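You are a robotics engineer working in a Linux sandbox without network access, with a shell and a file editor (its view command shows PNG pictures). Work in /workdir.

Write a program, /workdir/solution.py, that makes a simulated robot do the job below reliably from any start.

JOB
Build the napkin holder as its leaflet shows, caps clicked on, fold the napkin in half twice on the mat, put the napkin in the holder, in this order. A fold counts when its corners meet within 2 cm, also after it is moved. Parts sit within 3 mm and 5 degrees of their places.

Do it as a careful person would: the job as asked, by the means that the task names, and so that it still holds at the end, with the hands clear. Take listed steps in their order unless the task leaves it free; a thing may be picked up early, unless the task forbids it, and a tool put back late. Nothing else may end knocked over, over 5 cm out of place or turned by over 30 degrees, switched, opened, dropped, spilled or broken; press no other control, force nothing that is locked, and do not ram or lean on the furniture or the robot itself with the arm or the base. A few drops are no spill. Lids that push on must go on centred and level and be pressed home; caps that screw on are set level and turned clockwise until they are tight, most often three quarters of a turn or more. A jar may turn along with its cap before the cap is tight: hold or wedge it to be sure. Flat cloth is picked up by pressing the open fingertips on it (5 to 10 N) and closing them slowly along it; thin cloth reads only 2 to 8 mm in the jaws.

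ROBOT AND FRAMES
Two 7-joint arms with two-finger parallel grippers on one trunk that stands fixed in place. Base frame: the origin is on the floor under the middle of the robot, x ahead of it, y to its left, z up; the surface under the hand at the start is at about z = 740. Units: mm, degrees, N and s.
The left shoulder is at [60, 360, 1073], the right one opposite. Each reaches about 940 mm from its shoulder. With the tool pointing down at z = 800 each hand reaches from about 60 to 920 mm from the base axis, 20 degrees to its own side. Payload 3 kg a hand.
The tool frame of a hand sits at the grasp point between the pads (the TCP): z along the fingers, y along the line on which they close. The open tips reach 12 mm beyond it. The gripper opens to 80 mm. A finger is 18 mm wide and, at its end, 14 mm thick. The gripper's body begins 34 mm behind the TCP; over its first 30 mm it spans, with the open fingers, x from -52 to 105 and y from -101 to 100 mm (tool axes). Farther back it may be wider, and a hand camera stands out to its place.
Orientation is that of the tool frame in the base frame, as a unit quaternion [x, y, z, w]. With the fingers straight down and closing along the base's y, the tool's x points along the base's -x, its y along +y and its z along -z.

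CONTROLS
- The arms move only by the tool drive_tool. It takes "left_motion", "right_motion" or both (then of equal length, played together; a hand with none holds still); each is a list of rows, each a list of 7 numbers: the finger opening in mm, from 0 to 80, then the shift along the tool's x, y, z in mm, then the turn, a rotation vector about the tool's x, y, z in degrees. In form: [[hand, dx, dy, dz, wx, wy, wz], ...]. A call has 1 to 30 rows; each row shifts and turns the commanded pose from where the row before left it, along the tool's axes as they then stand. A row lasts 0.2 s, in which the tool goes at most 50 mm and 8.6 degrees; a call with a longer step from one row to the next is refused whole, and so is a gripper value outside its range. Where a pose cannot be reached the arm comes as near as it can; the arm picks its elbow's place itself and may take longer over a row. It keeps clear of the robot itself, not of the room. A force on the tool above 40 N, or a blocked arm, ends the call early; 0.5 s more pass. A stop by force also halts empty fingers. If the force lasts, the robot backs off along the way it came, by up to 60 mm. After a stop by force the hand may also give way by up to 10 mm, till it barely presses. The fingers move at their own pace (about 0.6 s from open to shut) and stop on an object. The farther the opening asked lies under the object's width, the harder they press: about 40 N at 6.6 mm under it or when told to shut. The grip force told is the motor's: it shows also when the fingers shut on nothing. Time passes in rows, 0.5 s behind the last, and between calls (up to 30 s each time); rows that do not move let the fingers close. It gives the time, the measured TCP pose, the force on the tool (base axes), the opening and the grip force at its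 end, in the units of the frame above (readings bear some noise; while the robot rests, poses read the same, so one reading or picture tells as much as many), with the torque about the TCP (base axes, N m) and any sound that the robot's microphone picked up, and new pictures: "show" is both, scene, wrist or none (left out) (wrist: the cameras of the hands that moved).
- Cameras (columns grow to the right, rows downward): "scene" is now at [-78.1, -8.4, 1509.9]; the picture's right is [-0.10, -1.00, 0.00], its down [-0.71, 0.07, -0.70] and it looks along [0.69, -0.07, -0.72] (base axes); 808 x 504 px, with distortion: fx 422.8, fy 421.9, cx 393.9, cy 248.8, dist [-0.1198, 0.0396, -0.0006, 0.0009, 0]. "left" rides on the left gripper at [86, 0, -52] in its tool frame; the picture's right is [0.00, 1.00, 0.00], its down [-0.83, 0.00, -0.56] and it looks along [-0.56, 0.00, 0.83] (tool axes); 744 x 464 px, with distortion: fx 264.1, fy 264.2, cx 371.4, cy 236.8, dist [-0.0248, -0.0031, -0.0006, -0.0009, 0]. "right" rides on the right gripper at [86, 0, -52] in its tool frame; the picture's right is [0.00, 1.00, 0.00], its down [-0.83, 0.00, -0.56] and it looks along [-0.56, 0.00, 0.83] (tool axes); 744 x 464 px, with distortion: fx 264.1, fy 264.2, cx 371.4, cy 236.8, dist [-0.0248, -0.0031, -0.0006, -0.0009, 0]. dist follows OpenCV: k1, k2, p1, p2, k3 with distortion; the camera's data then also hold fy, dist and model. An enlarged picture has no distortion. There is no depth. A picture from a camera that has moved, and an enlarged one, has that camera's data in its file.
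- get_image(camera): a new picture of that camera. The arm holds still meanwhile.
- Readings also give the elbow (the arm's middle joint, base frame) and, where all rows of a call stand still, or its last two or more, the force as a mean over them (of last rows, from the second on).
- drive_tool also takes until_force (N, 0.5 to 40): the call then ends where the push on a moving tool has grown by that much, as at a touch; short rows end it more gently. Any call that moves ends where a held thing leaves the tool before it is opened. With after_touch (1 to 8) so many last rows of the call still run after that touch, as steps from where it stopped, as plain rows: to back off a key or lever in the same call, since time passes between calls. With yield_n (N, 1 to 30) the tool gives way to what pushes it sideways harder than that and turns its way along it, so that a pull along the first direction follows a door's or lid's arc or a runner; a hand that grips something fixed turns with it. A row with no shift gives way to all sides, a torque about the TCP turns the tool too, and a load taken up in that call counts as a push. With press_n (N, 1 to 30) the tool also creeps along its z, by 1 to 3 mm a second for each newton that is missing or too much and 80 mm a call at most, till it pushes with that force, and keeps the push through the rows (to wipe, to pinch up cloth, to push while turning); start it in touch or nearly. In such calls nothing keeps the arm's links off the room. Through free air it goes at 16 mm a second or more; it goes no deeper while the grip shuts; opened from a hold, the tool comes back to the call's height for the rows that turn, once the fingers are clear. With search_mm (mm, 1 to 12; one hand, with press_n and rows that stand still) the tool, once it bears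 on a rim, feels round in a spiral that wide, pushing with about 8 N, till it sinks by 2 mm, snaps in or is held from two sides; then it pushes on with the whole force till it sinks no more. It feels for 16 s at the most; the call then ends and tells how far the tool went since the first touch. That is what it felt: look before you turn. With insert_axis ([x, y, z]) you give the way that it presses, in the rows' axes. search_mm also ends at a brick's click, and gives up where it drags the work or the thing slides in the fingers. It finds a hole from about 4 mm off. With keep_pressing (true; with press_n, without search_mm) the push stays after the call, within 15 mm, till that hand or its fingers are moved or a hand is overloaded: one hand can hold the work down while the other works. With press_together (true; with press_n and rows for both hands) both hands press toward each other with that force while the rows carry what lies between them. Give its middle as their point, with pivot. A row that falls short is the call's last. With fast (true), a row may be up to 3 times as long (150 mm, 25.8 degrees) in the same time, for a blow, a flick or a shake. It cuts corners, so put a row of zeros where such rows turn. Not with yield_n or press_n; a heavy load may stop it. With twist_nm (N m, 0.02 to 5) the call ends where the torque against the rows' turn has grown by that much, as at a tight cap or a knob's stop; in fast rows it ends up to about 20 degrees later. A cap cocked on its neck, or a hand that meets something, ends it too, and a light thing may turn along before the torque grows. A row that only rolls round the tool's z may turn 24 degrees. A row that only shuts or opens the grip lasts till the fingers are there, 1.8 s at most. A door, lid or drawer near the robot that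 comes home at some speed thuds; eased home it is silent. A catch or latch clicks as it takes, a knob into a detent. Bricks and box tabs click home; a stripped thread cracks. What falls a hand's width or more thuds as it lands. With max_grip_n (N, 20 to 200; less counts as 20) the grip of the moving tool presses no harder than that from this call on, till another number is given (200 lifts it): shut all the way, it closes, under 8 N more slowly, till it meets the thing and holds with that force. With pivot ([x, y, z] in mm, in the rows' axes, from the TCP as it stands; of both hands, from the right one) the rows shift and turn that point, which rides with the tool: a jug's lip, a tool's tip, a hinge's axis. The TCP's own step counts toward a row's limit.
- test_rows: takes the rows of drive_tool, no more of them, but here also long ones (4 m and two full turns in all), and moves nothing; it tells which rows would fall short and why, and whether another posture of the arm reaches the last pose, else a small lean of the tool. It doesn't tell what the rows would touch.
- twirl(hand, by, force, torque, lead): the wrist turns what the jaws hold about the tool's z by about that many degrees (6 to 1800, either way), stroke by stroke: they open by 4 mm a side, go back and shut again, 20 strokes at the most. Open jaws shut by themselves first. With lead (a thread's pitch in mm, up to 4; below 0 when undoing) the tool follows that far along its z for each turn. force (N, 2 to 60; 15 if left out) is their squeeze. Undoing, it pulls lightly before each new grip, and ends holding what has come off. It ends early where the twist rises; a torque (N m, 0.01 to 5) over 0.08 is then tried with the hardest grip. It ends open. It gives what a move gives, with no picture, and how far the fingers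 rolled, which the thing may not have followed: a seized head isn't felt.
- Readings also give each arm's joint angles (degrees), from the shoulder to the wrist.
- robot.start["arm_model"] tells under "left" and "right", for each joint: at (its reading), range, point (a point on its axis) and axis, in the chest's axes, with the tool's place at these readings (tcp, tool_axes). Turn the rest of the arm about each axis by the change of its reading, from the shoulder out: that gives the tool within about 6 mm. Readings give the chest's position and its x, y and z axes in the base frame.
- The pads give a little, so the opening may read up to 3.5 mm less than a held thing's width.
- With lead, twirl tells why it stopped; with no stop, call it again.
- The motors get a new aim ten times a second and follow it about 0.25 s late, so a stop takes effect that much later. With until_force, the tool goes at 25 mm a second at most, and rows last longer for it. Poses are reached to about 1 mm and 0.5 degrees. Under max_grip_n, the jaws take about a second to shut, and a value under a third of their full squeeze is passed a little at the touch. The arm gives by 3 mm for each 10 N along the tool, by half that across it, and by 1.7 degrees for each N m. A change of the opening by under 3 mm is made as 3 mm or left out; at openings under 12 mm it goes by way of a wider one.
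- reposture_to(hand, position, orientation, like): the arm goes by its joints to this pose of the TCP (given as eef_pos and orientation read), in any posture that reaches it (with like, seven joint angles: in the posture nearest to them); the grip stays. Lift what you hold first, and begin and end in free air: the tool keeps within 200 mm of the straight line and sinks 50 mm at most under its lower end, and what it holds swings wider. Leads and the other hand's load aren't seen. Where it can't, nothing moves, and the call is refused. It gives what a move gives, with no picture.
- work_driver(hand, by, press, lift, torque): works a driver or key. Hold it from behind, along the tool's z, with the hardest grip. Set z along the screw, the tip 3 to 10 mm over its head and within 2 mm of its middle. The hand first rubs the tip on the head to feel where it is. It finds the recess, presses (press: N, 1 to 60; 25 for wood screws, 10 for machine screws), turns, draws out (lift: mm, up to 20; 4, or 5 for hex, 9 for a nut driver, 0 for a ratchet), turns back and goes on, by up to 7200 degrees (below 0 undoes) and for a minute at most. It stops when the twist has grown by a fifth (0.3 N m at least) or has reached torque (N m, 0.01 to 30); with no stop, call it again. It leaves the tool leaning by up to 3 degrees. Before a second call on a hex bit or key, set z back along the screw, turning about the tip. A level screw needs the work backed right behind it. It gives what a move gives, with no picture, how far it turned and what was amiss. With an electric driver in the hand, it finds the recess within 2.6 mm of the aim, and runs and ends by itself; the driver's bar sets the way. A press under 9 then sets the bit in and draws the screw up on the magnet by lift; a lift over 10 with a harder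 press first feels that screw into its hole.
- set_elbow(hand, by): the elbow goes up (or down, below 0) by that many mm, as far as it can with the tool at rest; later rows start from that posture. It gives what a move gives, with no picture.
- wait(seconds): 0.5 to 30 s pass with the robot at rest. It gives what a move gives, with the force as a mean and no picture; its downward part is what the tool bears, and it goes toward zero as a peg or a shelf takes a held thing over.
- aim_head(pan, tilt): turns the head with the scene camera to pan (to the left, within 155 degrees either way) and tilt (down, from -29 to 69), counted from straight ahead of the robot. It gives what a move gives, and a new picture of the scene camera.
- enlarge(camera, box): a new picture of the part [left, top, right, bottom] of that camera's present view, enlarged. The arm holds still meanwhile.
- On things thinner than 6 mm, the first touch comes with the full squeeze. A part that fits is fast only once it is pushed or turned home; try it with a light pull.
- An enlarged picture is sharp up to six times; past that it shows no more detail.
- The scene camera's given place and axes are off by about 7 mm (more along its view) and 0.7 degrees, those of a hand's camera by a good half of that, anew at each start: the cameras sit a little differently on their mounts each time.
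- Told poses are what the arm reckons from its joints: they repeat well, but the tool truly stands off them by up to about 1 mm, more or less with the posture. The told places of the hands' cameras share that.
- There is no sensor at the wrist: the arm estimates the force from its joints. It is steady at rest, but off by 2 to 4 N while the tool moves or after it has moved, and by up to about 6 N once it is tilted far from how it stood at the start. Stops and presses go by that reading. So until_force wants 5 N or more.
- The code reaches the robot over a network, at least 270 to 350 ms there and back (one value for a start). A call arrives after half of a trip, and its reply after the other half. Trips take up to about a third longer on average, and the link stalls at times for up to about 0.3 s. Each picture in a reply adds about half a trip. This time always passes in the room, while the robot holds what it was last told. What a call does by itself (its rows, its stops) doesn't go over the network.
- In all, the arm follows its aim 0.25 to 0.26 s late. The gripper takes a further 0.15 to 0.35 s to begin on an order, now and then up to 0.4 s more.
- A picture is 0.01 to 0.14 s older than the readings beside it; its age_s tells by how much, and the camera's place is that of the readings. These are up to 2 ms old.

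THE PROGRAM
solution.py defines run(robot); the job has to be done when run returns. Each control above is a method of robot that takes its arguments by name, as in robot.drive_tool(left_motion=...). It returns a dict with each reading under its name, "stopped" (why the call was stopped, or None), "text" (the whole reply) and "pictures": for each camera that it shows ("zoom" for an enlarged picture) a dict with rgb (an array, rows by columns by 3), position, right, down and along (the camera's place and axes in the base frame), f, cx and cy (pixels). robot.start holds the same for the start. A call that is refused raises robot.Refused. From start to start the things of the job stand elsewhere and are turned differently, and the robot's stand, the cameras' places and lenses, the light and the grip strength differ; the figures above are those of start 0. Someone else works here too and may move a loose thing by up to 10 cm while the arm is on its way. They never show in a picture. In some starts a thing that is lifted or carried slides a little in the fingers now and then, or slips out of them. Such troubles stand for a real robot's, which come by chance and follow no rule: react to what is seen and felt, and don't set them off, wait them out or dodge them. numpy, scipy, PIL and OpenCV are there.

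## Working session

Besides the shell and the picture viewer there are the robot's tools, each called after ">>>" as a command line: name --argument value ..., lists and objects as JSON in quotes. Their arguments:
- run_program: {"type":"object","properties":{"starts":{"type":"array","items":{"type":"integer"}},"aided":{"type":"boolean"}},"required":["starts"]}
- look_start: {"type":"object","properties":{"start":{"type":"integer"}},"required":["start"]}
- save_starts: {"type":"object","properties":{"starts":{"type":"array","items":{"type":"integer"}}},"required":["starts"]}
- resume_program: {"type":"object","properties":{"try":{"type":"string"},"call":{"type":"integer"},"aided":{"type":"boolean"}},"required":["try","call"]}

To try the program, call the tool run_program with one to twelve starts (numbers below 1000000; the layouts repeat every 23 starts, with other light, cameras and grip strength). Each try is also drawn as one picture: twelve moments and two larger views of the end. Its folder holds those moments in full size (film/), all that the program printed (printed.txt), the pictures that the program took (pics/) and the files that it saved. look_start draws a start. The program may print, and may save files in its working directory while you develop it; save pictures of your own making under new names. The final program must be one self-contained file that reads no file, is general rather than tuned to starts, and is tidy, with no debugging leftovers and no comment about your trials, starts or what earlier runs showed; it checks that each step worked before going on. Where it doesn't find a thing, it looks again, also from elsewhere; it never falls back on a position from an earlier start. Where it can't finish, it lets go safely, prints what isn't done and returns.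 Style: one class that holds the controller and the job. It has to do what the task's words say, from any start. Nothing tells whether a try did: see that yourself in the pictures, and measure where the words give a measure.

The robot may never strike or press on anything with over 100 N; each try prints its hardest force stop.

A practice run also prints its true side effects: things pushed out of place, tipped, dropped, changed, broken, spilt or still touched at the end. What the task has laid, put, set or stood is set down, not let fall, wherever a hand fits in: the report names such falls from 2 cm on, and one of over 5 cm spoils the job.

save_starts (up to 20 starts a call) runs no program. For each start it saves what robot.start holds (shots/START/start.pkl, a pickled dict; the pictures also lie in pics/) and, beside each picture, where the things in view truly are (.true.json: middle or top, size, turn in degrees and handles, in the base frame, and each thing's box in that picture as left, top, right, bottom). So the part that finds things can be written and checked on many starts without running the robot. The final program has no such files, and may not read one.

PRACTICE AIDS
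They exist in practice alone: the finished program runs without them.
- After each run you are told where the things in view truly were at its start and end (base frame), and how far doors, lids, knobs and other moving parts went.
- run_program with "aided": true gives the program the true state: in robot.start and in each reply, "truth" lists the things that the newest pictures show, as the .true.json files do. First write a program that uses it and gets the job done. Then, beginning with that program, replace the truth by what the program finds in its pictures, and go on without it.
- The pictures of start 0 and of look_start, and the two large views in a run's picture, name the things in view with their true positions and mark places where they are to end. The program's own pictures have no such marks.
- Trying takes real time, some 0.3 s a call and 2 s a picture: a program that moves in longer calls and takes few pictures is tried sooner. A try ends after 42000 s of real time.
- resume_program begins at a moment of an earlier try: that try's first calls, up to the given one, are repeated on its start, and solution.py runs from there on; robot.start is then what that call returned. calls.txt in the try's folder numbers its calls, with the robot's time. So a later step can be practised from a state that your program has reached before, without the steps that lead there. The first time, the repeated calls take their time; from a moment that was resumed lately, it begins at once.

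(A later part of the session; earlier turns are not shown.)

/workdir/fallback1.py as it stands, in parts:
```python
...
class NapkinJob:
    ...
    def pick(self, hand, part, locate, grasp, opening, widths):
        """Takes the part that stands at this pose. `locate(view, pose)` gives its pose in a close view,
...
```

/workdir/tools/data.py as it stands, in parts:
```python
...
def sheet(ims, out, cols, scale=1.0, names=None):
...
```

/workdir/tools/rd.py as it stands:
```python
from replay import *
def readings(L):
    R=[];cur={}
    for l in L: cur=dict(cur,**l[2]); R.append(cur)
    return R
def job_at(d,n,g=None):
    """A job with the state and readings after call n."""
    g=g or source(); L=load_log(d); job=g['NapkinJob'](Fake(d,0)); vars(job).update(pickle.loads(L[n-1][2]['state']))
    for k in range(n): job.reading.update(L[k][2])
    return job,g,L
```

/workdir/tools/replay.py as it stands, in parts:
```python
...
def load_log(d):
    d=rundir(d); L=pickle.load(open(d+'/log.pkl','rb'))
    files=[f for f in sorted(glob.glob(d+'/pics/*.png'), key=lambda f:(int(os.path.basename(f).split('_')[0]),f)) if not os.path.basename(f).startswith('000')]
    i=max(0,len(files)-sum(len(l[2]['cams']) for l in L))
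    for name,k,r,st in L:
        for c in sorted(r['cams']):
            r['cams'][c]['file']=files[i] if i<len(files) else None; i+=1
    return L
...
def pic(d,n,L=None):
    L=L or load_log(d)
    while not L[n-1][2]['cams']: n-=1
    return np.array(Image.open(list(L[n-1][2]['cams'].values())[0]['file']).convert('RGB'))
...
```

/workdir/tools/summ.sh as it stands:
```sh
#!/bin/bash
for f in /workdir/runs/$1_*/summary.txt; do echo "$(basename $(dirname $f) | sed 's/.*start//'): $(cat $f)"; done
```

>>> run_program --starts '[230,232,235,238,240,243,253,255,258,276,278,281]' --aided true

```text
start 230: the program ran to its end; ended at 303 s after 129 calls; force stops 0; side effects: none; picture: runs/202_start230/film.png
truly, at the start (base frame, mm): holder middle [559.0, -224.0, 768.0], turned -90.0 degrees; snowflake panel middle [542.0, -397.0, 764.0], turned -5.0 degrees; lettered panel middle [539.0, -433.0, 764.0], turned -5.0 degrees; snowflake panel middle [536.0, -469.0, 764.0], turned -5.0 degrees; lettered panel middle [533.0, -505.0, 764.0], turned -5.0 degrees; snow cap middle [799.0, -342.0, 750.0], turned -120.0 degrees; snow cap middle [808.0, -161.0, 750.0], turned -72.0 degrees; snow cap middle [744.0, -293.0, 750.0], turned -70.0 degrees; snow cap middle [723.0, -125.0, 750.0], turned 54.0 degrees; napkin middle [725.0, 181.0, 741.0], its own corners [[540.0, 328.0, 741.0], [576.0, -4.0, 741.0], [910.0, 40.0, 741.0], [874.0, 356.0, 741.0]], 98% lying open; mat top [710.0, 110.0, 740.0], turned 90.0 degrees; holder top [559.0, -224.0, 748.0], turned 90.0 degrees; panel rest middle [538.0, -451.0, 748.0], turned -95.0 degrees; long snowflake arm middle [585.0, -622.0, 746.0], turned -3.0 degrees
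truly, at the end (base frame, mm): holder middle [559.0, -224.0, 768.0], turned -90.0 degrees; snowflake panel middle [542.0, -397.0, 764.0], turned -5.0 degrees; lettered panel middle [539.0, -433.0, 764.0], turned -5.0 degrees; snowflake panel middle [536.0, -469.0, 764.0], turned -5.0 degrees; lettered panel middle [533.0, -505.0, 764.0], turned -5.0 degrees; snow cap middle [799.0, -342.0, 750.0], turned -120.0 degrees; snow cap middle [808.0, -161.0, 750.0], turned -72.0 degrees; snow cap middle [744.0, -293.0, 750.0], turned -70.0 degrees; snow cap middle [723.0, -125.0, 750.0], turned 54.0 degrees; napkin middle [634.0, 77.0, 743.0], its own corners [[547.0, 146.0, 741.0], [540.0, 142.0, 743.0], [542.0, 140.0, 742.0], [545.0, 139.0, 741.0]], 26% lying open; mat top [710.0, 110.0, 740.0], turned 90.0 degrees; holder top [559.0, -224.0, 748.0], turned 90.0 degrees; napkin holder leaflet middle [944.0, -315.0, 873.0], turned -90.0 degrees
the napkin's edge isn't where it was
the napkin's edge isn't where it was
calls 129 time 303

start 232: the program ran to its end; ended at 327 s after 138 calls; force stops 0; side effects: none; picture: runs/202_start232/film.png
truly, at the start (base frame, mm): holder middle [652.0, -169.0, 768.0], turned -93.0 degrees; snowflake panel middle [558.0, -382.0, 764.0], turned 32.0 degrees; lettered panel middle [577.0, -412.0, 764.0], turned 32.0 degrees; snowflake panel middle [596.0, -443.0, 764.0], turned 32.0 degrees; lettered panel middle [615.0, -473.0, 764.0], turned 32.0 degrees; snow cap middle [818.0, -60.0, 750.0], turned 67.0 degrees; snow cap middle [816.0, -186.0, 750.0], turned -79.0 degrees; snow cap middle [755.0, -360.0, 750.0], turned 159.0 degrees; snow cap middle [797.0, -478.0, 750.0], turned 21.0 degrees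; napkin middle [695.0, 200.0, 741.0], its own corners [[529.0, 369.0, 741.0], [525.0, 36.0, 741.0], [861.0, 38.0, 741.0], [865.0, 357.0, 741.0]], 98% lying open; mat top [710.0, 160.0, 740.0], turned 90.0 degrees; holder top [652.0, -169.0, 748.0], turned 87.0 degrees; panel rest middle [587.0, -427.0, 748.0], turned -58.0 degrees; long snowflake arm middle [585.0, -572.0, 746.0], turned -3.0 degrees
truly, at the end (base frame, mm): holder middle [652.0, -169.0, 768.0], turned -93.0 degrees; snowflake panel middle [558.0, -382.0, 764.0], turned 32.0 degrees; lettered panel middle [577.0, -412.0, 764.0], turned 32.0 degrees; snowflake panel middle [596.0, -443.0, 764.0], turned 32.0 degrees; lettered panel middle [615.0, -473.0, 764.0], turned 32.0 degrees; snow cap middle [818.0, -60.0, 750.0], turned 67.0 degrees; snow cap middle [816.0, -186.0, 750.0], turned -79.0 degrees; snow cap middle [755.0, -360.0, 750.0], turned 159.0 degrees; snow cap middle [797.0, -478.0, 750.0], turned 21.0 degrees; napkin middle [599.0, 90.0, 743.0], its own corners [[518.0, 164.0, 741.0], [534.0, 181.0, 742.0], [517.0, 170.0, 742.0], [521.0, 166.0, 741.0]], 27% lying open; mat top [710.0, 160.0, 740.0], turned 90.0 degrees; holder top [652.0, -169.0, 748.0], turned 87.0 degrees; long snowflake arm middle [585.0, -704.0, 746.0], turned -2.0 degrees; long snowflake arm middle [585.0, -638.0, 746.0], turned 1.0 degrees; long snowflake arm middle [585.0, -770.0, 746.0], turned 3.0 degrees; long snowflake arm middle [585.0, -572.0, 746.0], turned -3.0 degrees
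calls 138 time 326

start 235: the program ran to its end; ended at 309 s after 134 calls; force stops 0; side effects: none; picture: runs/202_start235/film.png
truly, at the start (base frame, mm): holder middle [647.0, -97.0, 768.0], turned -84.0 degrees; snowflake panel middle [649.0, -291.0, 764.0], turned -9.0 degrees; lettered panel middle [643.0, -326.0, 764.0], turned -9.0 degrees; snowflake panel middle [638.0, -362.0, 764.0], turned -9.0 degrees; lettered panel middle [632.0, -397.0, 764.0], turned -9.0 degrees; snow cap middle [814.0, -25.0, 750.0], turned -109.0 degrees; snow cap middle [816.0, 42.0, 750.0], turned -106.0 degrees; snow cap middle [813.0, -125.0, 750.0], turned -93.0 degrees; snow cap middle [798.0, -357.0, 750.0], turned 149.0 degrees; napkin middle [652.0, 277.0, 741.0], its own corners [[497.0, 456.0, 741.0], [472.0, 123.0, 741.0], [808.0, 105.0, 741.0], [831.0, 424.0, 741.0]], 98% lying open; mat top [710.0, 260.0, 740.0], turned 90.0 degrees; holder top [647.0, -97.0, 748.0], turned 96.0 degrees; panel rest middle [640.0, -344.0, 748.0], turned -99.0 degrees; long snowflake arm middle [585.0, -472.0, 746.0], turned -3.0 degrees; long snowflake arm middle [585.0, -538.0, 746.0], turned 1.0 degrees; long snowflake arm middle [735.0, -472.0, 746.0], turned 3.0 degrees
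truly, at the end (base frame, mm): holder middle [647.0, -97.0, 768.0], turned -84.0 degrees; snowflake panel middle [649.0, -291.0, 764.0], turned -9.0 degrees; lettered panel middle [643.0, -326.0, 764.0], turned -9.0 degrees; snowflake panel middle [638.0, -362.0, 764.0], turned -9.0 degrees; lettered panel middle [632.0, -397.0, 764.0], turned -9.0 degrees; snow cap middle [814.0, -25.0, 750.0], turned -109.0 degrees; snow cap middle [816.0, 42.0, 750.0], turned -106.0 degrees; snow cap middle [813.0, -125.0, 750.0], turned -93.0 degrees; snow cap middle [798.0, -357.0, 750.0], turned 149.0 degrees; napkin middle [600.0, 158.0, 743.0], its own corners [[523.0, 238.0, 741.0], [536.0, 249.0, 743.0], [517.0, 237.0, 742.0], [522.0, 235.0, 741.0]], 26% lying open; mat top [710.0, 260.0, 740.0], turned 90.0 degrees; holder top [647.0, -97.0, 748.0], turned 96.0 degrees; long snowflake arm middle [585.0, -670.0, 746.0], turned 3.0 degrees; long snowflake arm middle [585.0, -604.0, 746.0], turned -2.0 degrees; long snowflake arm middle [585.0, -538.0, 746.0], turned 1.0 degrees; long snowflake arm middle [585.0, -472.0, 746.0], turned -3.0 degrees
calls 134 time 308

start 238: the program ran to its end; ended at 383 s after 176 calls; force stops 0; side effects: none; picture: runs/202_start238/film.png
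truly, at the start (base frame, mm): holder middle [596.0, -195.0, 768.0], turned -90.0 degrees; snowflake panel middle [600.0, -393.0, 764.0], turned -19.0 degrees; lettered panel middle [588.0, -427.0, 764.0], turned -19.0 degrees; snowflake panel middle [576.0, -461.0, 764.0], turned -19.0 degrees; lettered panel middle [564.0, -495.0, 764.0], turned -19.0 degrees; snow cap middle [749.0, -299.0, 750.0], turned 10.0 degrees; snow cap middle [773.0, -105.0, 750.0], turned -121.0 degrees; snow cap middle [774.0, -236.0, 750.0], turned 73.0 degrees; snow cap middle [799.0, -289.0, 750.0], turned -128.0 degrees; napkin middle [737.0, 172.0, 741.0], its own corners [[557.0, 326.0, 741.0], [581.0, -7.0, 741.0], [916.0, 24.0, 741.0], [893.0, 342.0, 741.0]], 98% lying open; mat top [710.0, 160.0, 740.0], turned 90.0 degrees; holder top [596.0, -195.0, 748.0], turned 90.0 degrees; panel rest middle [582.0, -444.0, 748.0], turned -109.0 degrees; long snowflake arm middle [585.0, -572.0, 746.0], turned -3.0 degrees; long snowflake arm middle [585.0, -638.0, 746.0], turned 1.0 degrees; long snowflake arm middle [735.0, -572.0, 746.0], turned 3.0 degrees
truly, at the end (base frame, mm): holder middle [596.0, -195.0, 768.0], turned -90.0 degrees; snowflake panel middle [600.0, -393.0, 764.0], turned -19.0 degrees; lettered panel middle [588.0, -427.0, 764.0], turned -19.0 degrees; snowflake panel middle [576.0, -461.0, 764.0], turned -19.0 degrees; lettered panel middle [564.0, -495.0, 764.0], turned -19.0 degrees; snow cap middle [749.0, -299.0, 750.0], turned 10.0 degrees; snow cap middle [773.0, -105.0, 750.0], turned -121.0 degrees; snow cap middle [774.0, -236.0, 750.0], turned 73.0 degrees; snow cap middle [799.0, -289.0, 750.0], turned -128.0 degrees; napkin middle [602.0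, 116.0, 744.0], its own corners [[525.0, 207.0, 741.0], [518.0, 179.0, 743.0], [520.0, 180.0, 742.0], [529.0, 207.0, 743.0]], 27% lying open; mat top [710.0, 160.0, 740.0], turned 90.0 degrees; holder top [596.0, -195.0, 748.0], turned 90.0 degrees; long snowflake arm middle [585.0, -704.0, 746.0], turned -2.0 degrees; long snowflake arm middle [585.0, -638.0, 746.0], turned 1.0 degrees; long snowflake arm middle [585.0, -770.0, 746.0], turned 3.0 degrees; long snowflake arm middle [585.0, -572.0, 746.0], turned -3.0 degrees
the jaws don't hold all the layers
calls 176 time 382

start 240: the program ran to its end; ended at 404 s after 185 calls; force stops 0; side effects: none; picture: runs/202_start240/film.png
truly, at the start (base frame, mm): holder middle [558.0, -74.0, 768.0], turned -87.0 degrees; snowflake panel middle [550.0, -252.0, 764.0], turned 3.0 degrees; lettered panel middle [552.0, -288.0, 764.0], turned 3.0 degrees; snowflake panel middle [554.0, -324.0, 764.0], turned 3.0 degrees; lettered panel middle [556.0, -360.0, 764.0], turned 3.0 degrees; snow cap middle [742.0, 35.0, 750.0], turned -73.0 degrees; snow cap middle [716.0, -7.0, 750.0], turned 178.0 degrees; snow cap middle [741.0, -176.0, 750.0], turned -119.0 degrees; snow cap middle [799.0, -136.0, 750.0], turned -112.0 degrees; napkin middle [735.0, 314.0, 741.0], its own corners [[553.0, 465.0, 741.0], [582.0, 132.0, 741.0], [917.0, 169.0, 741.0], [888.0, 487.0, 741.0]], 98% lying open; mat top [710.0, 260.0, 740.0], turned 90.0 degrees; holder top [558.0, -74.0, 748.0], turned 93.0 degrees; panel rest middle [553.0, -306.0, 748.0], turned -87.0 degrees; long snowflake arm middle [585.0, -472.0, 746.0], turned -3.0 degrees
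truly, at the end (base frame, mm): holder middle [558.0, -74.0, 768.0], turned -87.0 degrees; snowflake panel middle [550.0, -252.0, 764.0], turned 3.0 degrees; lettered panel middle [552.0, -288.0, 764.0], turned 3.0 degrees; snowflake panel middle [554.0, -324.0, 764.0], turned 3.0 degrees; lettered panel middle [556.0, -360.0, 764.0], turned 3.0 degrees; snow cap middle [742.0, 35.0, 750.0], turned -73.0 degrees; snow cap middle [716.0, -7.0, 750.0], turned 178.0 degrees; snow cap middle [741.0, -176.0, 750.0], turned -119.0 degrees; snow cap middle [799.0, -136.0, 750.0], turned -112.0 degrees; napkin middle [602.0, 151.0, 743.0], its own corners [[508.0, 226.0, 741.0], [536.0, 233.0, 741.0], [510.0, 206.0, 743.0], [513.0, 222.0, 742.0]], 27% lying open; mat top [710.0, 260.0, 740.0], turned 90.0 degrees; holder top [558.0, -74.0, 748.0], turned 93.0 degrees; napkin holder leaflet middle [944.0, -165.0, 873.0], turned -90.0 degrees; panel rest middle [553.0, -306.0, 748.0], turned -87.0 degrees
the napkin's lower layer doesn't rise
the jaws don't hold all the layers
the jaws don't hold all the layers
calls 185 time 404

start 243: the program ran to its end; ended at 368 s after 153 calls; force stops 0; side effects: none; picture: runs/202_start243/film.png
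truly, at the start (base frame, mm): holder middle [584.0, -102.0, 768.0], turned 94.0 degrees; snowflake panel middle [618.0, -285.0, 764.0], turned -1.0 degrees; lettered panel middle [617.0, -321.0, 764.0], turned -1.0 degrees; snowflake panel middle [617.0, -357.0, 764.0], turned -1.0 degrees; lettered panel middle [616.0, -393.0, 764.0], turned -1.0 degrees; snow cap middle [786.0, -245.0, 750.0], turned 57.0 degrees; snow cap middle [756.0, -46.0, 750.0], turned -103.0 degrees; snow cap middle [773.0, -317.0, 750.0], turned -164.0 degrees; snow cap middle [794.0, -91.0, 750.0], turned -114.0 degrees; napkin middle [742.0, 318.0, 741.0], its own corners [[548.0, 453.0, 741.0], [605.0, 124.0, 741.0], [935.0, 189.0, 741.0], [879.0, 503.0, 741.0]], 98% lying open; mat top [710.0, 260.0, 740.0], turned 90.0 degrees; holder top [584.0, -102.0, 748.0], turned -86.0 degrees; panel rest middle [617.0, -339.0, 748.0], turned -91.0 degrees; long snowflake arm middle [585.0, -472.0, 746.0], turned -3.0 degrees; long snowflake arm middle [735.0, -472.0, 746.0], turned 3.0 degrees; long snowflake arm middle [585.0, -538.0, 746.0], turned 1.0 degrees
truly, at the end (base frame, mm): holder middle [584.0, -102.0, 768.0], turned 94.0 degrees; snowflake panel middle [618.0, -285.0, 764.0], turned -1.0 degrees; lettered panel middle [617.0, -321.0, 764.0], turned -1.0 degrees; snowflake panel middle [617.0, -357.0, 764.0], turned -1.0 degrees; lettered panel middle [616.0, -393.0, 764.0], turned -1.0 degrees; snow cap middle [786.0, -245.0, 750.0], turned 57.0 degrees; snow cap middle [756.0, -46.0, 750.0], turned -103.0 degrees; snow cap middle [773.0, -317.0, 750.0], turned -164.0 degrees; snow cap middle [794.0, -91.0, 750.0], turned -114.0 degrees; napkin middle [638.0, 163.0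, 743.0], its own corners [[598.0, 272.0, 741.0], [599.0, 263.0, 743.0], [588.0, 263.0, 742.0], [594.0, 266.0, 742.0]], 26% lying open; mat top [710.0, 260.0, 740.0], turned 90.0 degrees; holder top [584.0, -102.0, 748.0], turned -86.0 degrees; napkin holder leaflet middle [944.0, -165.0, 873.0], turned -90.0 degrees; panel rest middle [617.0, -339.0, 748.0], turned -91.0 degrees
the jaws don't hold all the layers
the napkin's edge isn't where it was
calls 153 time 368

start 253: the program ran to its end; ended at 322 s after 146 calls; force stops 0; side effects: none; picture: runs/202_start253/film.png
truly, at the start (base frame, mm): holder middle [559.0, -224.0, 768.0], turned -90.0 degrees; snowflake panel middle [542.0, -397.0, 764.0], turned -5.0 degrees; lettered panel middle [539.0, -433.0, 764.0], turned -5.0 degrees; snowflake panel middle [536.0, -469.0, 764.0], turned -5.0 degrees; lettered panel middle [533.0, -505.0, 764.0], turned -5.0 degrees; snow cap middle [799.0, -342.0, 750.0], turned -120.0 degrees; snow cap middle [808.0, -161.0, 750.0], turned -72.0 degrees; snow cap middle [744.0, -293.0, 750.0], turned -70.0 degrees; snow cap middle [723.0, -125.0, 750.0], turned 54.0 degrees; napkin middle [725.0, 181.0, 741.0], its own corners [[540.0, 328.0, 741.0], [576.0, -4.0, 741.0], [910.0, 40.0, 741.0], [874.0, 356.0, 741.0]], 98% lying open; mat top [710.0, 110.0, 740.0], turned 90.0 degrees; holder top [559.0, -224.0, 748.0], turned 90.0 degrees; panel rest middle [538.0, -451.0, 748.0], turned -95.0 degrees; long snowflake arm middle [585.0, -622.0, 746.0], turned -3.0 degrees
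truly, at the end (base frame, mm): holder middle [559.0, -224.0, 768.0], turned -90.0 degrees; snowflake panel middle [542.0, -397.0, 764.0], turned -5.0 degrees; lettered panel middle [539.0, -433.0, 764.0], turned -5.0 degrees; snowflake panel middle [536.0, -469.0, 764.0], turned -5.0 degrees; lettered panel middle [533.0, -505.0, 764.0], turned -5.0 degrees; snow cap middle [799.0, -342.0, 750.0], turned -120.0 degrees; snow cap middle [808.0, -161.0, 750.0], turned -72.0 degrees; snow cap middle [744.0, -293.0, 750.0], turned -70.0 degrees; snow cap middle [723.0, -125.0, 750.0], turned 54.0 degrees; napkin middle [610.0, 76.0, 743.0], its own corners [[524.0, 155.0, 741.0], [551.0, 166.0, 741.0], [520.0, 141.0, 743.0], [524.0, 149.0, 742.0]], 28% lying open; mat top [710.0, 110.0, 740.0], turned 90.0 degrees; holder top [559.0, -224.0, 748.0], turned 90.0 degrees; napkin holder leaflet middle [944.0, -315.0, 873.0], turned -90.0 degrees
the jaws don't hold all the layers
the napkin's edge isn't where it was
calls 146 time 322

start 255: the program ran to its end; ended at 285 s after 125 calls; force stops 0; side effects: none; picture: runs/202_start255/film.png
truly, at the start (base frame, mm): holder middle [652.0, -169.0, 768.0], turned -93.0 degrees; snowflake panel middle [558.0, -382.0, 764.0], turned 32.0 degrees; lettered panel middle [577.0, -412.0, 764.0], turned 32.0 degrees; snowflake panel middle [596.0, -442.0, 764.0], turned 32.0 degrees; lettered panel middle [616.0, -473.0, 764.0], turned 32.0 degrees; snow cap middle [818.0, -60.0, 750.0], turned 67.0 degrees; snow cap middle [816.0, -185.0, 750.0], turned -79.0 degrees; snow cap middle [755.0, -360.0, 750.0], turned 159.0 degrees; snow cap middle [797.0, -477.0, 750.0], turned 21.0 degrees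; napkin middle [695.0, 201.0, 741.0], its own corners [[529.0, 369.0, 741.0], [525.0, 36.0, 741.0], [861.0, 38.0, 741.0], [864.0, 357.0, 741.0]], 98% lying open; mat top [710.0, 160.0, 740.0], turned 90.0 degrees; holder top [652.0, -169.0, 748.0], turned 87.0 degrees; panel rest middle [587.0, -427.0, 748.0], turned -58.0 degrees; long snowflake arm middle [585.0, -572.0, 746.0], turned -3.0 degrees; long snowflake arm middle [585.0, -638.0, 746.0], turned 1.0 degrees
truly, at the end (base frame, mm): holder middle [652.0, -169.0, 768.0], turned -93.0 degrees; snowflake panel middle [558.0, -382.0, 764.0], turned 32.0 degrees; lettered panel middle [577.0, -412.0, 764.0], turned 32.0 degrees; snowflake panel middle [596.0, -442.0, 764.0], turned 32.0 degrees; lettered panel middle [616.0, -473.0, 764.0], turned 32.0 degrees; snow cap middle [818.0, -60.0, 750.0], turned 67.0 degrees; snow cap middle [816.0, -185.0, 750.0], turned -79.0 degrees; snow cap middle [755.0, -360.0, 750.0], turned 159.0 degrees; snow cap middle [797.0, -477.0, 750.0], turned 21.0 degrees; napkin middle [627.0, 75.0, 744.0], its own corners [[543.0, 137.0, 741.0], [532.0, 147.0, 741.0], [532.0, 146.0, 741.0], [539.0, 129.0, 741.0]], 26% lying open; mat top [710.0, 160.0, 740.0], turned 90.0 degrees; holder top [652.0, -169.0, 748.0], turned 87.0 degrees; napkin holder leaflet middle [944.0, -265.0, 873.0], turned -90.0 degrees
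the napkin isn't where it was
the napkin isn't where it was
calls 125 time 285

start 258: the program ran to its end; ended at 283 s after 121 calls; force stops 0; side effects: none; picture: runs/202_start258/film.png
truly, at the start (base frame, mm): holder middle [647.0, -97.0, 768.0], turned -84.0 degrees; snowflake panel middle [649.0, -291.0, 764.0], turned -9.0 degrees; lettered panel middle [643.0, -326.0, 764.0], turned -9.0 degrees; snowflake panel middle [638.0, -362.0, 764.0], turned -9.0 degrees; lettered panel middle [632.0, -397.0, 764.0], turned -9.0 degrees; snow cap middle [814.0, -25.0, 750.0], turned -109.0 degrees; snow cap middle [816.0, 42.0, 750.0], turned -106.0 degrees; snow cap middle [813.0, -125.0, 750.0], turned -93.0 degrees; snow cap middle [798.0, -357.0, 750.0], turned 149.0 degrees; napkin middle [652.0, 277.0, 741.0], its own corners [[497.0, 456.0, 741.0], [472.0, 123.0, 741.0], [808.0, 105.0, 741.0], [831.0, 424.0, 741.0]], 98% lying open; mat top [710.0, 260.0, 740.0], turned 90.0 degrees; holder top [647.0, -97.0, 748.0], turned 96.0 degrees; panel rest middle [640.0, -344.0, 748.0], turned -99.0 degrees; long snowflake arm middle [585.0, -472.0, 746.0], turned -3.0 degrees; long snowflake arm middle [585.0, -538.0, 746.0], turned 1.0 degrees; long snowflake arm middle [735.0, -472.0, 746.0], turned 3.0 degrees
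truly, at the end (base frame, mm): holder middle [647.0, -97.0, 768.0], turned -84.0 degrees; snowflake panel middle [649.0, -291.0, 764.0], turned -9.0 degrees; lettered panel middle [643.0, -326.0, 764.0], turned -9.0 degrees; snowflake panel middle [638.0, -362.0, 764.0], turned -9.0 degrees; lettered panel middle [632.0, -397.0, 764.0], turned -9.0 degrees; snow cap middle [814.0, -25.0, 750.0], turned -109.0 degrees; snow cap middle [816.0, 42.0, 750.0], turned -106.0 degrees; snow cap middle [813.0, -125.0, 750.0], turned -93.0 degrees; snow cap middle [798.0, -357.0, 750.0], turned 149.0 degrees; napkin middle [597.0, 154.0, 742.0], its own corners [[524.0, 236.0, 741.0], [515.0, 234.0, 743.0], [516.0, 232.0, 742.0], [523.0, 232.0, 741.0]], 25% lying open; mat top [710.0, 260.0, 740.0], turned 90.0 degrees; holder top [647.0, -97.0, 748.0], turned 96.0 degrees; long snowflake arm middle [585.0, -670.0, 746.0], turned 3.0 degrees; long snowflake arm middle [585.0, -604.0, 746.0], turned -2.0 degrees; long snowflake arm middle [585.0, -538.0, 746.0], turned 1.0 degrees; long snowflake arm middle [585.0, -472.0, 746.0], turned -3.0 degrees
calls 121 time 282

start 276: the program ran to its end; ended at 300 s after 135 calls; force stops 0; side effects: none; picture: runs/202_start276/film.png
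truly, at the start (base frame, mm): holder middle [559.0, -224.0, 768.0], turned -90.0 degrees; snowflake panel middle [542.0, -397.0, 764.0], turned -5.0 degrees; lettered panel middle [539.0, -433.0, 764.0], turned -5.0 degrees; snowflake panel middle [536.0, -469.0, 764.0], turned -5.0 degrees; lettered panel middle [533.0, -505.0, 764.0], turned -5.0 degrees; snow cap middle [799.0, -343.0, 750.0], turned -120.0 degrees; snow cap middle [808.0, -161.0, 750.0], turned -72.0 degrees; snow cap middle [744.0, -294.0, 750.0], turned -70.0 degrees; snow cap middle [723.0, -126.0, 750.0], turned 54.0 degrees; napkin middle [725.0, 180.0, 741.0], its own corners [[540.0, 328.0, 741.0], [576.0, -4.0, 741.0], [910.0, 40.0, 741.0], [874.0, 356.0, 741.0]], 98% lying open; mat top [710.0, 110.0, 740.0], turned 90.0 degrees; holder top [559.0, -224.0, 748.0], turned 90.0 degrees; panel rest middle [537.0, -451.0, 748.0], turned -95.0 degrees; long snowflake arm middle [585.0, -622.0, 746.0], turned -3.0 degrees; long snowflake arm middle [585.0, -688.0, 746.0], turned 1.0 degrees
truly, at the end (base frame, mm): holder middle [559.0, -224.0, 768.0], turned -90.0 degrees; snowflake panel middle [542.0, -397.0, 764.0], turned -5.0 degrees; lettered panel middle [539.0, -433.0, 764.0], turned -5.0 degrees; snowflake panel middle [536.0, -469.0, 764.0], turned -5.0 degrees; lettered panel middle [533.0, -505.0, 764.0], turned -5.0 degrees; snow cap middle [799.0, -343.0, 750.0], turned -120.0 degrees; snow cap middle [808.0, -161.0, 750.0], turned -72.0 degrees; snow cap middle [744.0, -294.0, 750.0], turned -70.0 degrees; snow cap middle [723.0, -126.0, 750.0], turned 54.0 degrees; napkin middle [595.0, 87.0, 742.0], its own corners [[520.0, 171.0, 741.0], [514.0, 168.0, 742.0],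 [512.0, 164.0, 741.0], [517.0, 166.0, 741.0]], 27% lying open; mat top [710.0, 110.0, 740.0], turned 90.0 degrees; holder top [559.0, -224.0, 748.0], turned 90.0 degrees; long snowflake arm middle [585.0, -688.0, 746.0], turned 1.0 degrees; long snowflake arm middle [585.0, -754.0, 746.0], turned -2.0 degrees; long snowflake arm middle [585.0, -622.0, 746.0], turned -3.0 degrees; long snowflake arm middle [585.0, -820.0, 746.0], turned 3.0 degrees
calls 135 time 299

start 278: the program ran to its end; ended at 250 s after 116 calls; force stops 0; side effects: none; picture: runs/202_start278/film.png
truly, at the start (base frame, mm): holder middle [652.0, -169.0, 768.0], turned -93.0 degrees; snowflake panel middle [558.0, -382.0, 764.0], turned 32.0 degrees; lettered panel middle [577.0, -412.0, 764.0], turned 32.0 degrees; snowflake panel middle [596.0, -443.0, 764.0], turned 32.0 degrees; lettered panel middle [615.0, -473.0, 764.0], turned 32.0 degrees; snow cap middle [818.0, -60.0, 750.0], turned 67.0 degrees; snow cap middle [816.0, -186.0, 750.0], turned -79.0 degrees; snow cap middle [755.0, -360.0, 750.0], turned 159.0 degrees; snow cap middle [797.0, -478.0, 750.0], turned 21.0 degrees; napkin middle [695.0, 200.0, 741.0], its own corners [[529.0, 369.0, 741.0], [525.0, 36.0, 741.0], [861.0, 38.0, 741.0], [865.0, 357.0, 741.0]], 98% lying open; mat top [710.0, 160.0, 740.0], turned 90.0 degrees; holder top [652.0, -169.0, 748.0], turned 87.0 degrees; long snowflake arm middle [585.0, -704.0, 746.0], turned -2.0 degrees; long snowflake arm middle [585.0, -770.0, 746.0], turned 3.0 degrees; long snowflake arm middle [585.0, -638.0, 746.0], turned 1.0 degrees; long snowflake arm middle [585.0, -572.0, 746.0], turned -3.0 degrees
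truly, at the end (base frame, mm): holder middle [652.0, -169.0, 768.0], turned -93.0 degrees; snowflake panel middle [558.0, -382.0, 764.0], turned 32.0 degrees; lettered panel middle [577.0, -412.0, 764.0], turned 32.0 degrees; snowflake panel middle [596.0, -443.0, 764.0], turned 32.0 degrees; lettered panel middle [615.0, -473.0, 764.0], turned 32.0 degrees; snow cap middle [818.0, -60.0, 750.0], turned 67.0 degrees; snow cap middle [816.0, -186.0, 750.0], turned -79.0 degrees; snow cap middle [755.0, -360.0, 750.0], turned 159.0 degrees; snow cap middle [797.0, -478.0, 750.0], turned 21.0 degrees; napkin middle [621.0, 77.0, 743.0], its own corners [[535.0, 142.0, 741.0], [527.0, 146.0, 743.0], [526.0, 145.0, 741.0], [531.0, 136.0, 741.0]], 26% lying open; mat top [710.0, 160.0, 740.0], turned 90.0 degrees; holder top [652.0, -169.0, 748.0], turned 87.0 degrees; napkin holder leaflet middle [944.0, -265.0, 873.0], turned -90.0 degrees
the napkin's edge isn't where it was
the napkin's edge isn't where it was
calls 116 time 250

start 281: the program ran to its end; ended at 255 s after 117 calls; force stops 0; side effects: none; picture: runs/202_start281/film.png
truly, at the start (base frame, mm): holder middle [647.0, -97.0, 768.0], turned -84.0 degrees; snowflake panel middle [649.0, -291.0, 764.0], turned -9.0 degrees; lettered panel middle [643.0, -326.0, 764.0], turned -9.0 degrees; snowflake panel middle [638.0, -362.0, 764.0], turned -9.0 degrees; lettered panel middle [632.0, -397.0, 764.0], turned -9.0 degrees; snow cap middle [814.0, -25.0, 750.0], turned -109.0 degrees; snow cap middle [816.0, 42.0, 750.0], turned -106.0 degrees; snow cap middle [813.0, -125.0, 750.0], turned -93.0 degrees; snow cap middle [798.0, -357.0, 750.0], turned 149.0 degrees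; napkin middle [652.0, 277.0, 741.0], its own corners [[497.0, 456.0, 741.0], [472.0, 123.0, 741.0], [808.0, 105.0, 741.0], [831.0, 424.0, 741.0]], 98% lying open; mat top [710.0, 260.0, 740.0], turned 90.0 degrees; holder top [647.0, -97.0, 748.0], turned 96.0 degrees; panel rest middle [640.0, -344.0, 748.0], turned -99.0 degrees; long snowflake arm middle [585.0, -472.0, 746.0], turned -3.0 degrees; long snowflake arm middle [585.0, -538.0, 746.0], turned 1.0 degrees; long snowflake arm middle [735.0, -472.0, 746.0], turned 3.0 degrees
truly, at the end (base frame, mm): holder middle [647.0, -97.0, 768.0], turned -84.0 degrees; snowflake panel middle [649.0, -291.0, 764.0], turned -9.0 degrees; lettered panel middle [643.0, -326.0, 764.0], turned -9.0 degrees; snowflake panel middle [638.0, -362.0, 764.0], turned -9.0 degrees; lettered panel middle [632.0, -397.0, 764.0], turned -9.0 degrees; snow cap middle [814.0, -25.0, 750.0], turned -109.0 degrees; snow cap middle [816.0, 42.0, 750.0], turned -106.0 degrees; snow cap middle [813.0, -125.0, 750.0], turned -93.0 degrees; napkin middle [600.0, 165.0, 742.0], its own corners [[523.0, 246.0, 741.0], [518.0, 244.0, 743.0], [517.0, 242.0, 742.0], [521.0, 239.0, 741.0]], 26% lying open; mat top [710.0, 260.0, 740.0], turned 90.0 degrees; holder top [647.0, -97.0, 748.0], turned 96.0 degrees; napkin holder leaflet middle [944.0, -165.0, 873.0], turned -90.0 degrees
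the napkin isn't where it was
the napkin isn't where it was
calls 117 time 255
```

```bash
cd /workdir && tools/summ.sh 202 | sed "s/napkin's //g; s/ z19//g" | cut -c1-520; cd tools; python f2.py 202 | paste -sd' ' | sed 's/ \(2[0-9][0-9]\)  /\n\1/g; s/lean\[[0-9,]*\]//g'
```

```text
230: c3 s0 drag pinch@40 1.9,33/1.9,32 LAID[-1,y-20] e337 top9 x[151,153,149,146] | see(1.00 170x331x170x336) drag arch74 pinch@78 4.4,5/3.0,2 H[166,166,169,166] pre t22 x[146,156,154,150] LAID[-1,y0] e8 top26 x[128,134,132,130] | see(0.99 170x171x170x177) -6 None !edge isn't where it was#117 -6 None !edge isn't where it was#128 !a step failed again and again#129
232: c9 s1 pinch@29 2.4,5/2.4,4 pre t14 x[153,151,146,149] LAID[-1,y-20] e339 top11 x[153,151,146,149] | see(1.00 175x326x166x338) drag arch63 pinch@73 4.5,10/4.2,7 H[168,167,169,166] pre t16 x[146,152,150,146] LAID[-1,y0] e6 top11 x[146,148,148,146] | see(1.00 167x175x169x175) -6 -6 take@105 3.6,5/2.4,33 H[168,144,166,162] RELAID[-1] e23 t21 x[148,132,150,146]
235: c9 s0 pinch@28 2.1,42/2.1,43 LAID[-1,y-20] e337 top12 x[149,152,147,145] | see(0.93 174x326x171x336) drag arch72 pinch@67 4.4,12/3.9,10 H[166,165,169,166] pre t16 x[144,154,152,146] LAID[-1,y0] e7 top11 x[144,148,150,146] | see(1.00 176x168x177x171) -7 -8 take@100 3.4,6/3.6,9 H[168,142,165,162] RELAID[-1] e22 t20 x[146,132,152,146]
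238: c9 s1 drag pinch@43 2.4,11/2.4,11 pre t12 x[152,152,148,148] LAID[-1,y-20] e337 top11 x[152,152,148,148] | see(0.90 175x331x169x336) drag arch108 pinch@84 4.5,13/3.8,11 H[165,164,168,165] pre t16 x[144,154,152,146] LAID[-1,y0] e10 top16 x[144,150,150,146] | see(1.00 173x168x175x173) -5 !jaws don't hold all layers#141 -11 take@145 4.2,13/3.5,12 H[164,164,165,160] RELAID[-1] e30 t21 x[146,152,150,142]
240: c17 s0 drag pinch@39 2.0,32/2.0,31 LAID[-1,y-20] e338 top6 x[151,153,148,147] | see(1.00 169x332x167x337) drag arch0 !lower layer doesn't rise#84 arch51 pinch@97 4.5,12/4.0,10 H[167,166,169,166] pre t16 x[146,155,152,147] LAID[-1,y0] e7 top12 x[145,147,149,147] | see(1.00 169x172x167x176) !jaws don't hold all layers#154 -6 -8 !jaws don't hold all layers#184 !a step failed again and again#185
243: c17 s1 drag pinch@38 2.0,20/2.0,17 pre t11 x[152,151,147,147] LAID[-1,y-20] e338 top9 x[152,151,147,147] | see(1.00 171x329x167x336) drag arch95 pinch@82 4.4,13/3.7,9 H[165,165,168,165] pre t16 x[143,153,150,145] LAID[-1,y-20] e7 top12 x[143,146,148,145] | see(0.99 174x168x176x169) -6 !jaws don't hold all layers#140 None !edge isn't where it was#152 !a step failed again and again#153
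253: c9 s0 drag pinch@39 2.1,39/2.1,38 LAID[-1,y-20] e337 top11 x[151,152,147,148] | see(0.99 174x331x167x337) drag arch82 pinch@75 4.6,13/3.7,10 H[165,165,168,165] pre t17 x[146,156,154,148] LAID[-1,y0] e10 top12 x[144,146,148,146] | see(1.00 171x177x169x177) -5 -10 !jaws don't hold all layers#133 -8 -6 None !edge isn't where it was#145 !a step failed again and again#146
255: c17 s1 pinch@29 2.2,12/2.2,17 pre t11 x[152,151,146,147] LAID[-1,y-20] e338 top10 x[152,151,146,147] | see(0.98 172x327x170x337) drag arch67 pinch@72 4.2,13/2.2,1 H[166,165,168,164] pre t29 x[142,154,152,148] LAID[-1,y0] e19 top27 x[124,134,134,128] | see(0.96 178x185x162x179) !napkin isn't where it was#116 !napkin isn't where it was#124 !a step failed again and again#125
258: c17 s0 pinch@27 2.2,9/2.2,10 LAID[-1,y-20] e338 top13 x[151,151,147,148] | see(1.00 175x325x169x338) drag -7 arch50 pinch@65 4.5,10/4.2,11 H[167,166,170,166] pre t16 x[146,154,152,146] LAID[-1,y0] e9 top13 x[146,152,152,146] | see(1.00 169x175x169x179) -5 -9 take@97 4.2,9/3.8,6 H[171,169,174,170] RELAID[-1] e9 t16 x[144,154,152,146]
276: c17 s0 drag pinch@41 2.0,30/2.2,30 LAID[-1,y-20] e337 top14 x[151,153,146,147] | see(1.00 174x332x173x337) drag arch70 pinch@77 4.4,11/3.7,5 H[165,164,168,165] pre t15 x[143,153,151,145] LAID[-1,y0] e9 top12 x[143,150,150,145] | see(1.00 175x169x175x170) -6 take@109 3.7,7/3.5,6 H[174,170,177,174] RELAID[-1] e10 t13 x[146,152,154,149]
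278: c3 s0 pinch@26 2.0,19/2.3,16 LAID[-1,y-20] e338 top10 x[152,153,149,148] | see(1.00 171x325x167x338) drag arch49 pinch@64 4.3,12/2.0,2 H[166,166,169,166] pre t27 x[144,156,154,148] LAID[-1,y0] e10 top23 x[132,140,140,136] | see(1.00 169x182x167x175) -7 -9 None !edge isn't where it was#104 -6 -9 None !edge isn't where it was#115 !a step failed again and again#116
281: c3 s1 pinch@27 2.1,37/2.1,38 pre t14 x[151,152,147,147] LAID[-1,y-10] e338 top11 x[151,152,147,147] | see(0.99 176x325x167x339) drag arch61 pinch@69 4.4,11/4.0,8 H[167,165,169,166] pre t15 x[146,154,154,148] LAID[-1,y0] e7 top13 x[146,150,152,148] | see(1.00 171x174x168x178) !napkin isn't where it was#106 !napkin isn't where it was#116 !a step failed again and again#117
230   #84 l arch74 y[-2,1,-3,-6] z[2,2,1,1]  4.4,6/3.0,2 4.4,5/3.0,2 z[757,758]
232 #79 l arch63 y[-5,-3,-9,-9] z[2,1,1,1]  4.5,10/4.2,7 4.5,10/4.2,7 z[758,758]
235 #73 l arch72 y[-2,-4,-9,-7] z[2,2,1,1]  4.4,12/3.9,11 4.4,12/3.9,10 z[759,758]
238 #90 l arch108 y[-6,-5,-9,-10] z[2,2,1,1]  4.5,13/3.8,11 4.5,13/3.8,11 z[758,758]
240 #83 l arch0 y[0,-2,-6,-4] z[2,2,1,1]    #103 l arch51 y[-1,-2,-7,-5] z[2,2,1,1]  4.5,12/4.0,10 4.5,12/4.0,10 z[759,757]
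243 #88 l arch95 y[-4,0,-4,-8] z[2,2,1,1]  4.4,13/3.7,10 4.4,13/3.7,9 z[758,758]
253 #81 l arch82 y[-3,-1,-5,-6] z[2,2,1,1]  4.6,13/3.7,10 4.6,13/3.7,10 z[758,758]
255 #78 l arch67 y[-5,-2,-8,-8] z[2,2,1,1]  4.3,11/2.2,1 4.3,11/2.2,1 z[759,758]
258 #71 l arch50 y[-7,-5,-9,-10] z[2,1,1,1]  4.5,9/4.2,12 4.5,10/4.2,11 z[758,757]
276 #83 l arch70 y[-1,-2,-8,-7] z[2,2,1,1]  4.4,11/3.7,6 4.4,11/3.7,5 z[758,758]
278 #70 l arch49 y[-3,-2,-6,-7] z[2,1,1,1]  4.3,13/2.3,2 4.3,12/2.0,2 z[758,759]
281 #75 l arch61 y[-5,-4,-9,-10] z[2,1,1,1]  4.4,10/4.0,9 4.4,11/4.0,8 z[758,758]
```

```bash
cd /workdir/tools && python - <<'E'
from rd import *
ims=[];lab=[]
for s,t in ((230,'c3 BAD'),(278,'c3 BAD'),(255,'c17 BAD'),(281,'c3'),(232,'c9'),(235,'c9'),(238,'c9'),(253,'c9'),(240,'c17'),(243,'c17'),(258,'c17'),(276,'c17')):
    d='/workdir/runs/202_start%d'%s; L=load_log(d)
    n=[n+1 for n,l in enumerate(L) if l[0]=='get_image' and 'gather2' in l[3]][-1]
    ims.append(pic(d,n,L)[240:390,282:462]); lab.append('%d %s'%(s,t))
sheet(ims,'/workdir/v/a.png',4,1.8,lab)
E
```

```text
(no output)
```

View /workdir/v/a.png

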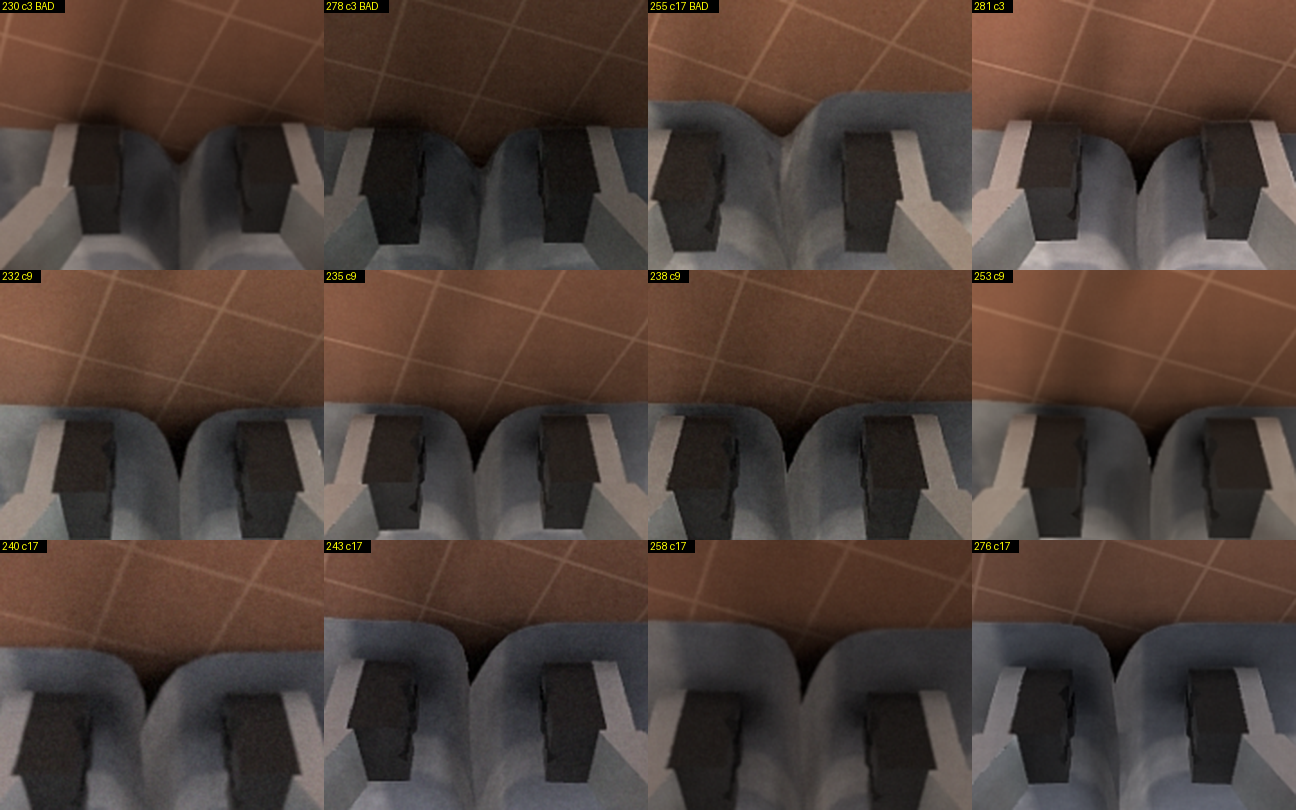

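```bash
cd /workdir/tools && grep -h "LAY" ../runs/201_start{209,212,217,220}/spy.txt | grep -v " 6[0-9]\.[0-9]* " | cut -c1-130 | awk '$4>13' | sed 's/\.[0-9]* / /g' | head -20; cat > pl.py <<'E'
from rd import *
import re
def lays(run):
    out=[]
    for d in sorted(glob.glob('/workdir/runs/%s_*'%run)):
        for m in re.finditer(r'#(\d+) LAY (\w+) ([\d.]+) ([\d.]+) (.*)',open(d+'/spy.txt').read()): out.append((d,int(m[1]),m[2],float(m[3]),float(m[4]),np.array(eval(m[5]))))
    return out
if __name__=='__main__':
    A=lays(201); pick=lambda s,nm,lo,hi: next(a for a in A if a[0].endswith(str(s)) and a[2]==nm and lo<a[3]<hi)
    ims=[];lab=[]
    for a in (pick(217,'H',0,8),pick(217,'S',20,25),pick(212,'S',30,40),pick(220,'M',30,40)):
        L=load_log(a[0])
        ims+= [pic(a[0],a[1]-1,L)[150:430,330:744],pic(a[0],a[1],L)[150:430,0:414]]; lab+=['%s e%d'%(a[2],a[3])]*2
    sheet(ims,'/workdir/v/a.png',2,1.15,lab)
E
python pl.py
```

```text
#300 LAY F 14 18 [[152,70,4],[146,82,1],[149,78,2],[150,68,3]]
#307 LAY M 19 18 [[155,68,3],[146,83,1],[150,79,2],[152,64,2]]
#314 LAY T 22 18 [[154,69,3],[146,84,1],[151,80,2],[152,62,2]]
#321 LAY S 42 25 [[135,62,3],[102,84,1],[120,78,1],[129,51,3]]
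#328 LAY H 18 20 [[156,67,5],[143,77,1],[153,79,1],[154,62,3]]
#358 LAY S 34 21 [[134,74,2],[102,82,1],[129,80,1],[132,65,2]]
#348 LAY S 14 23 [[136,76,4],[123,77,1],[134,77,2],[135,68,3]]
#355 LAY H 13 24 [[153,72,3],[142,78,1],[152,77,1],[150,69,2]]
#383 LAY S 35 25 [[137,71,3],[104,84,1],[127,80,1],[132,69,2]]
#412 LAY T 16 24 [[155,68,4],[141,77,1],[153,73,2],[153,66,3]]
#419 LAY S 22 24 [[138,71,4],[118,80,1],[135,75,1],[135,66,3]]
#426 LAY H 15 23 [[155,69,4],[143,78,1],[153,74,2],[153,67,3]]
#352 LAY S 15 19 [[138,82,4],[123,83,1],[136,80,2],[134,78,3]]
#387 LAY S 18 19 [[138,82,6],[120,85,1],[134,81,2],[135,77,3]]
#422 LAY S 22 20 [[138,82,6],[117,86,1],[134,83,1],[136,77,3]]
#338 LAY S 14 19 [[136,84,4],[122,83,1],[135,79,2],[135,78,3]]
#359 LAY M 36 19 [[149,82,3],[113,83,1],[148,80,1],[147,78,2]]
#373 LAY S 15 20 [[136,84,3],[121,82,1],[135,82,1],[135,78,2]]
#394 LAY M 39 19 [[151,80,3],[112,81,1],[149,79,1],[149,76,2]]
#408 LAY S 31 26 [[135,81,1],[104,77,0],[119,76,1],[133,76,1]]
```

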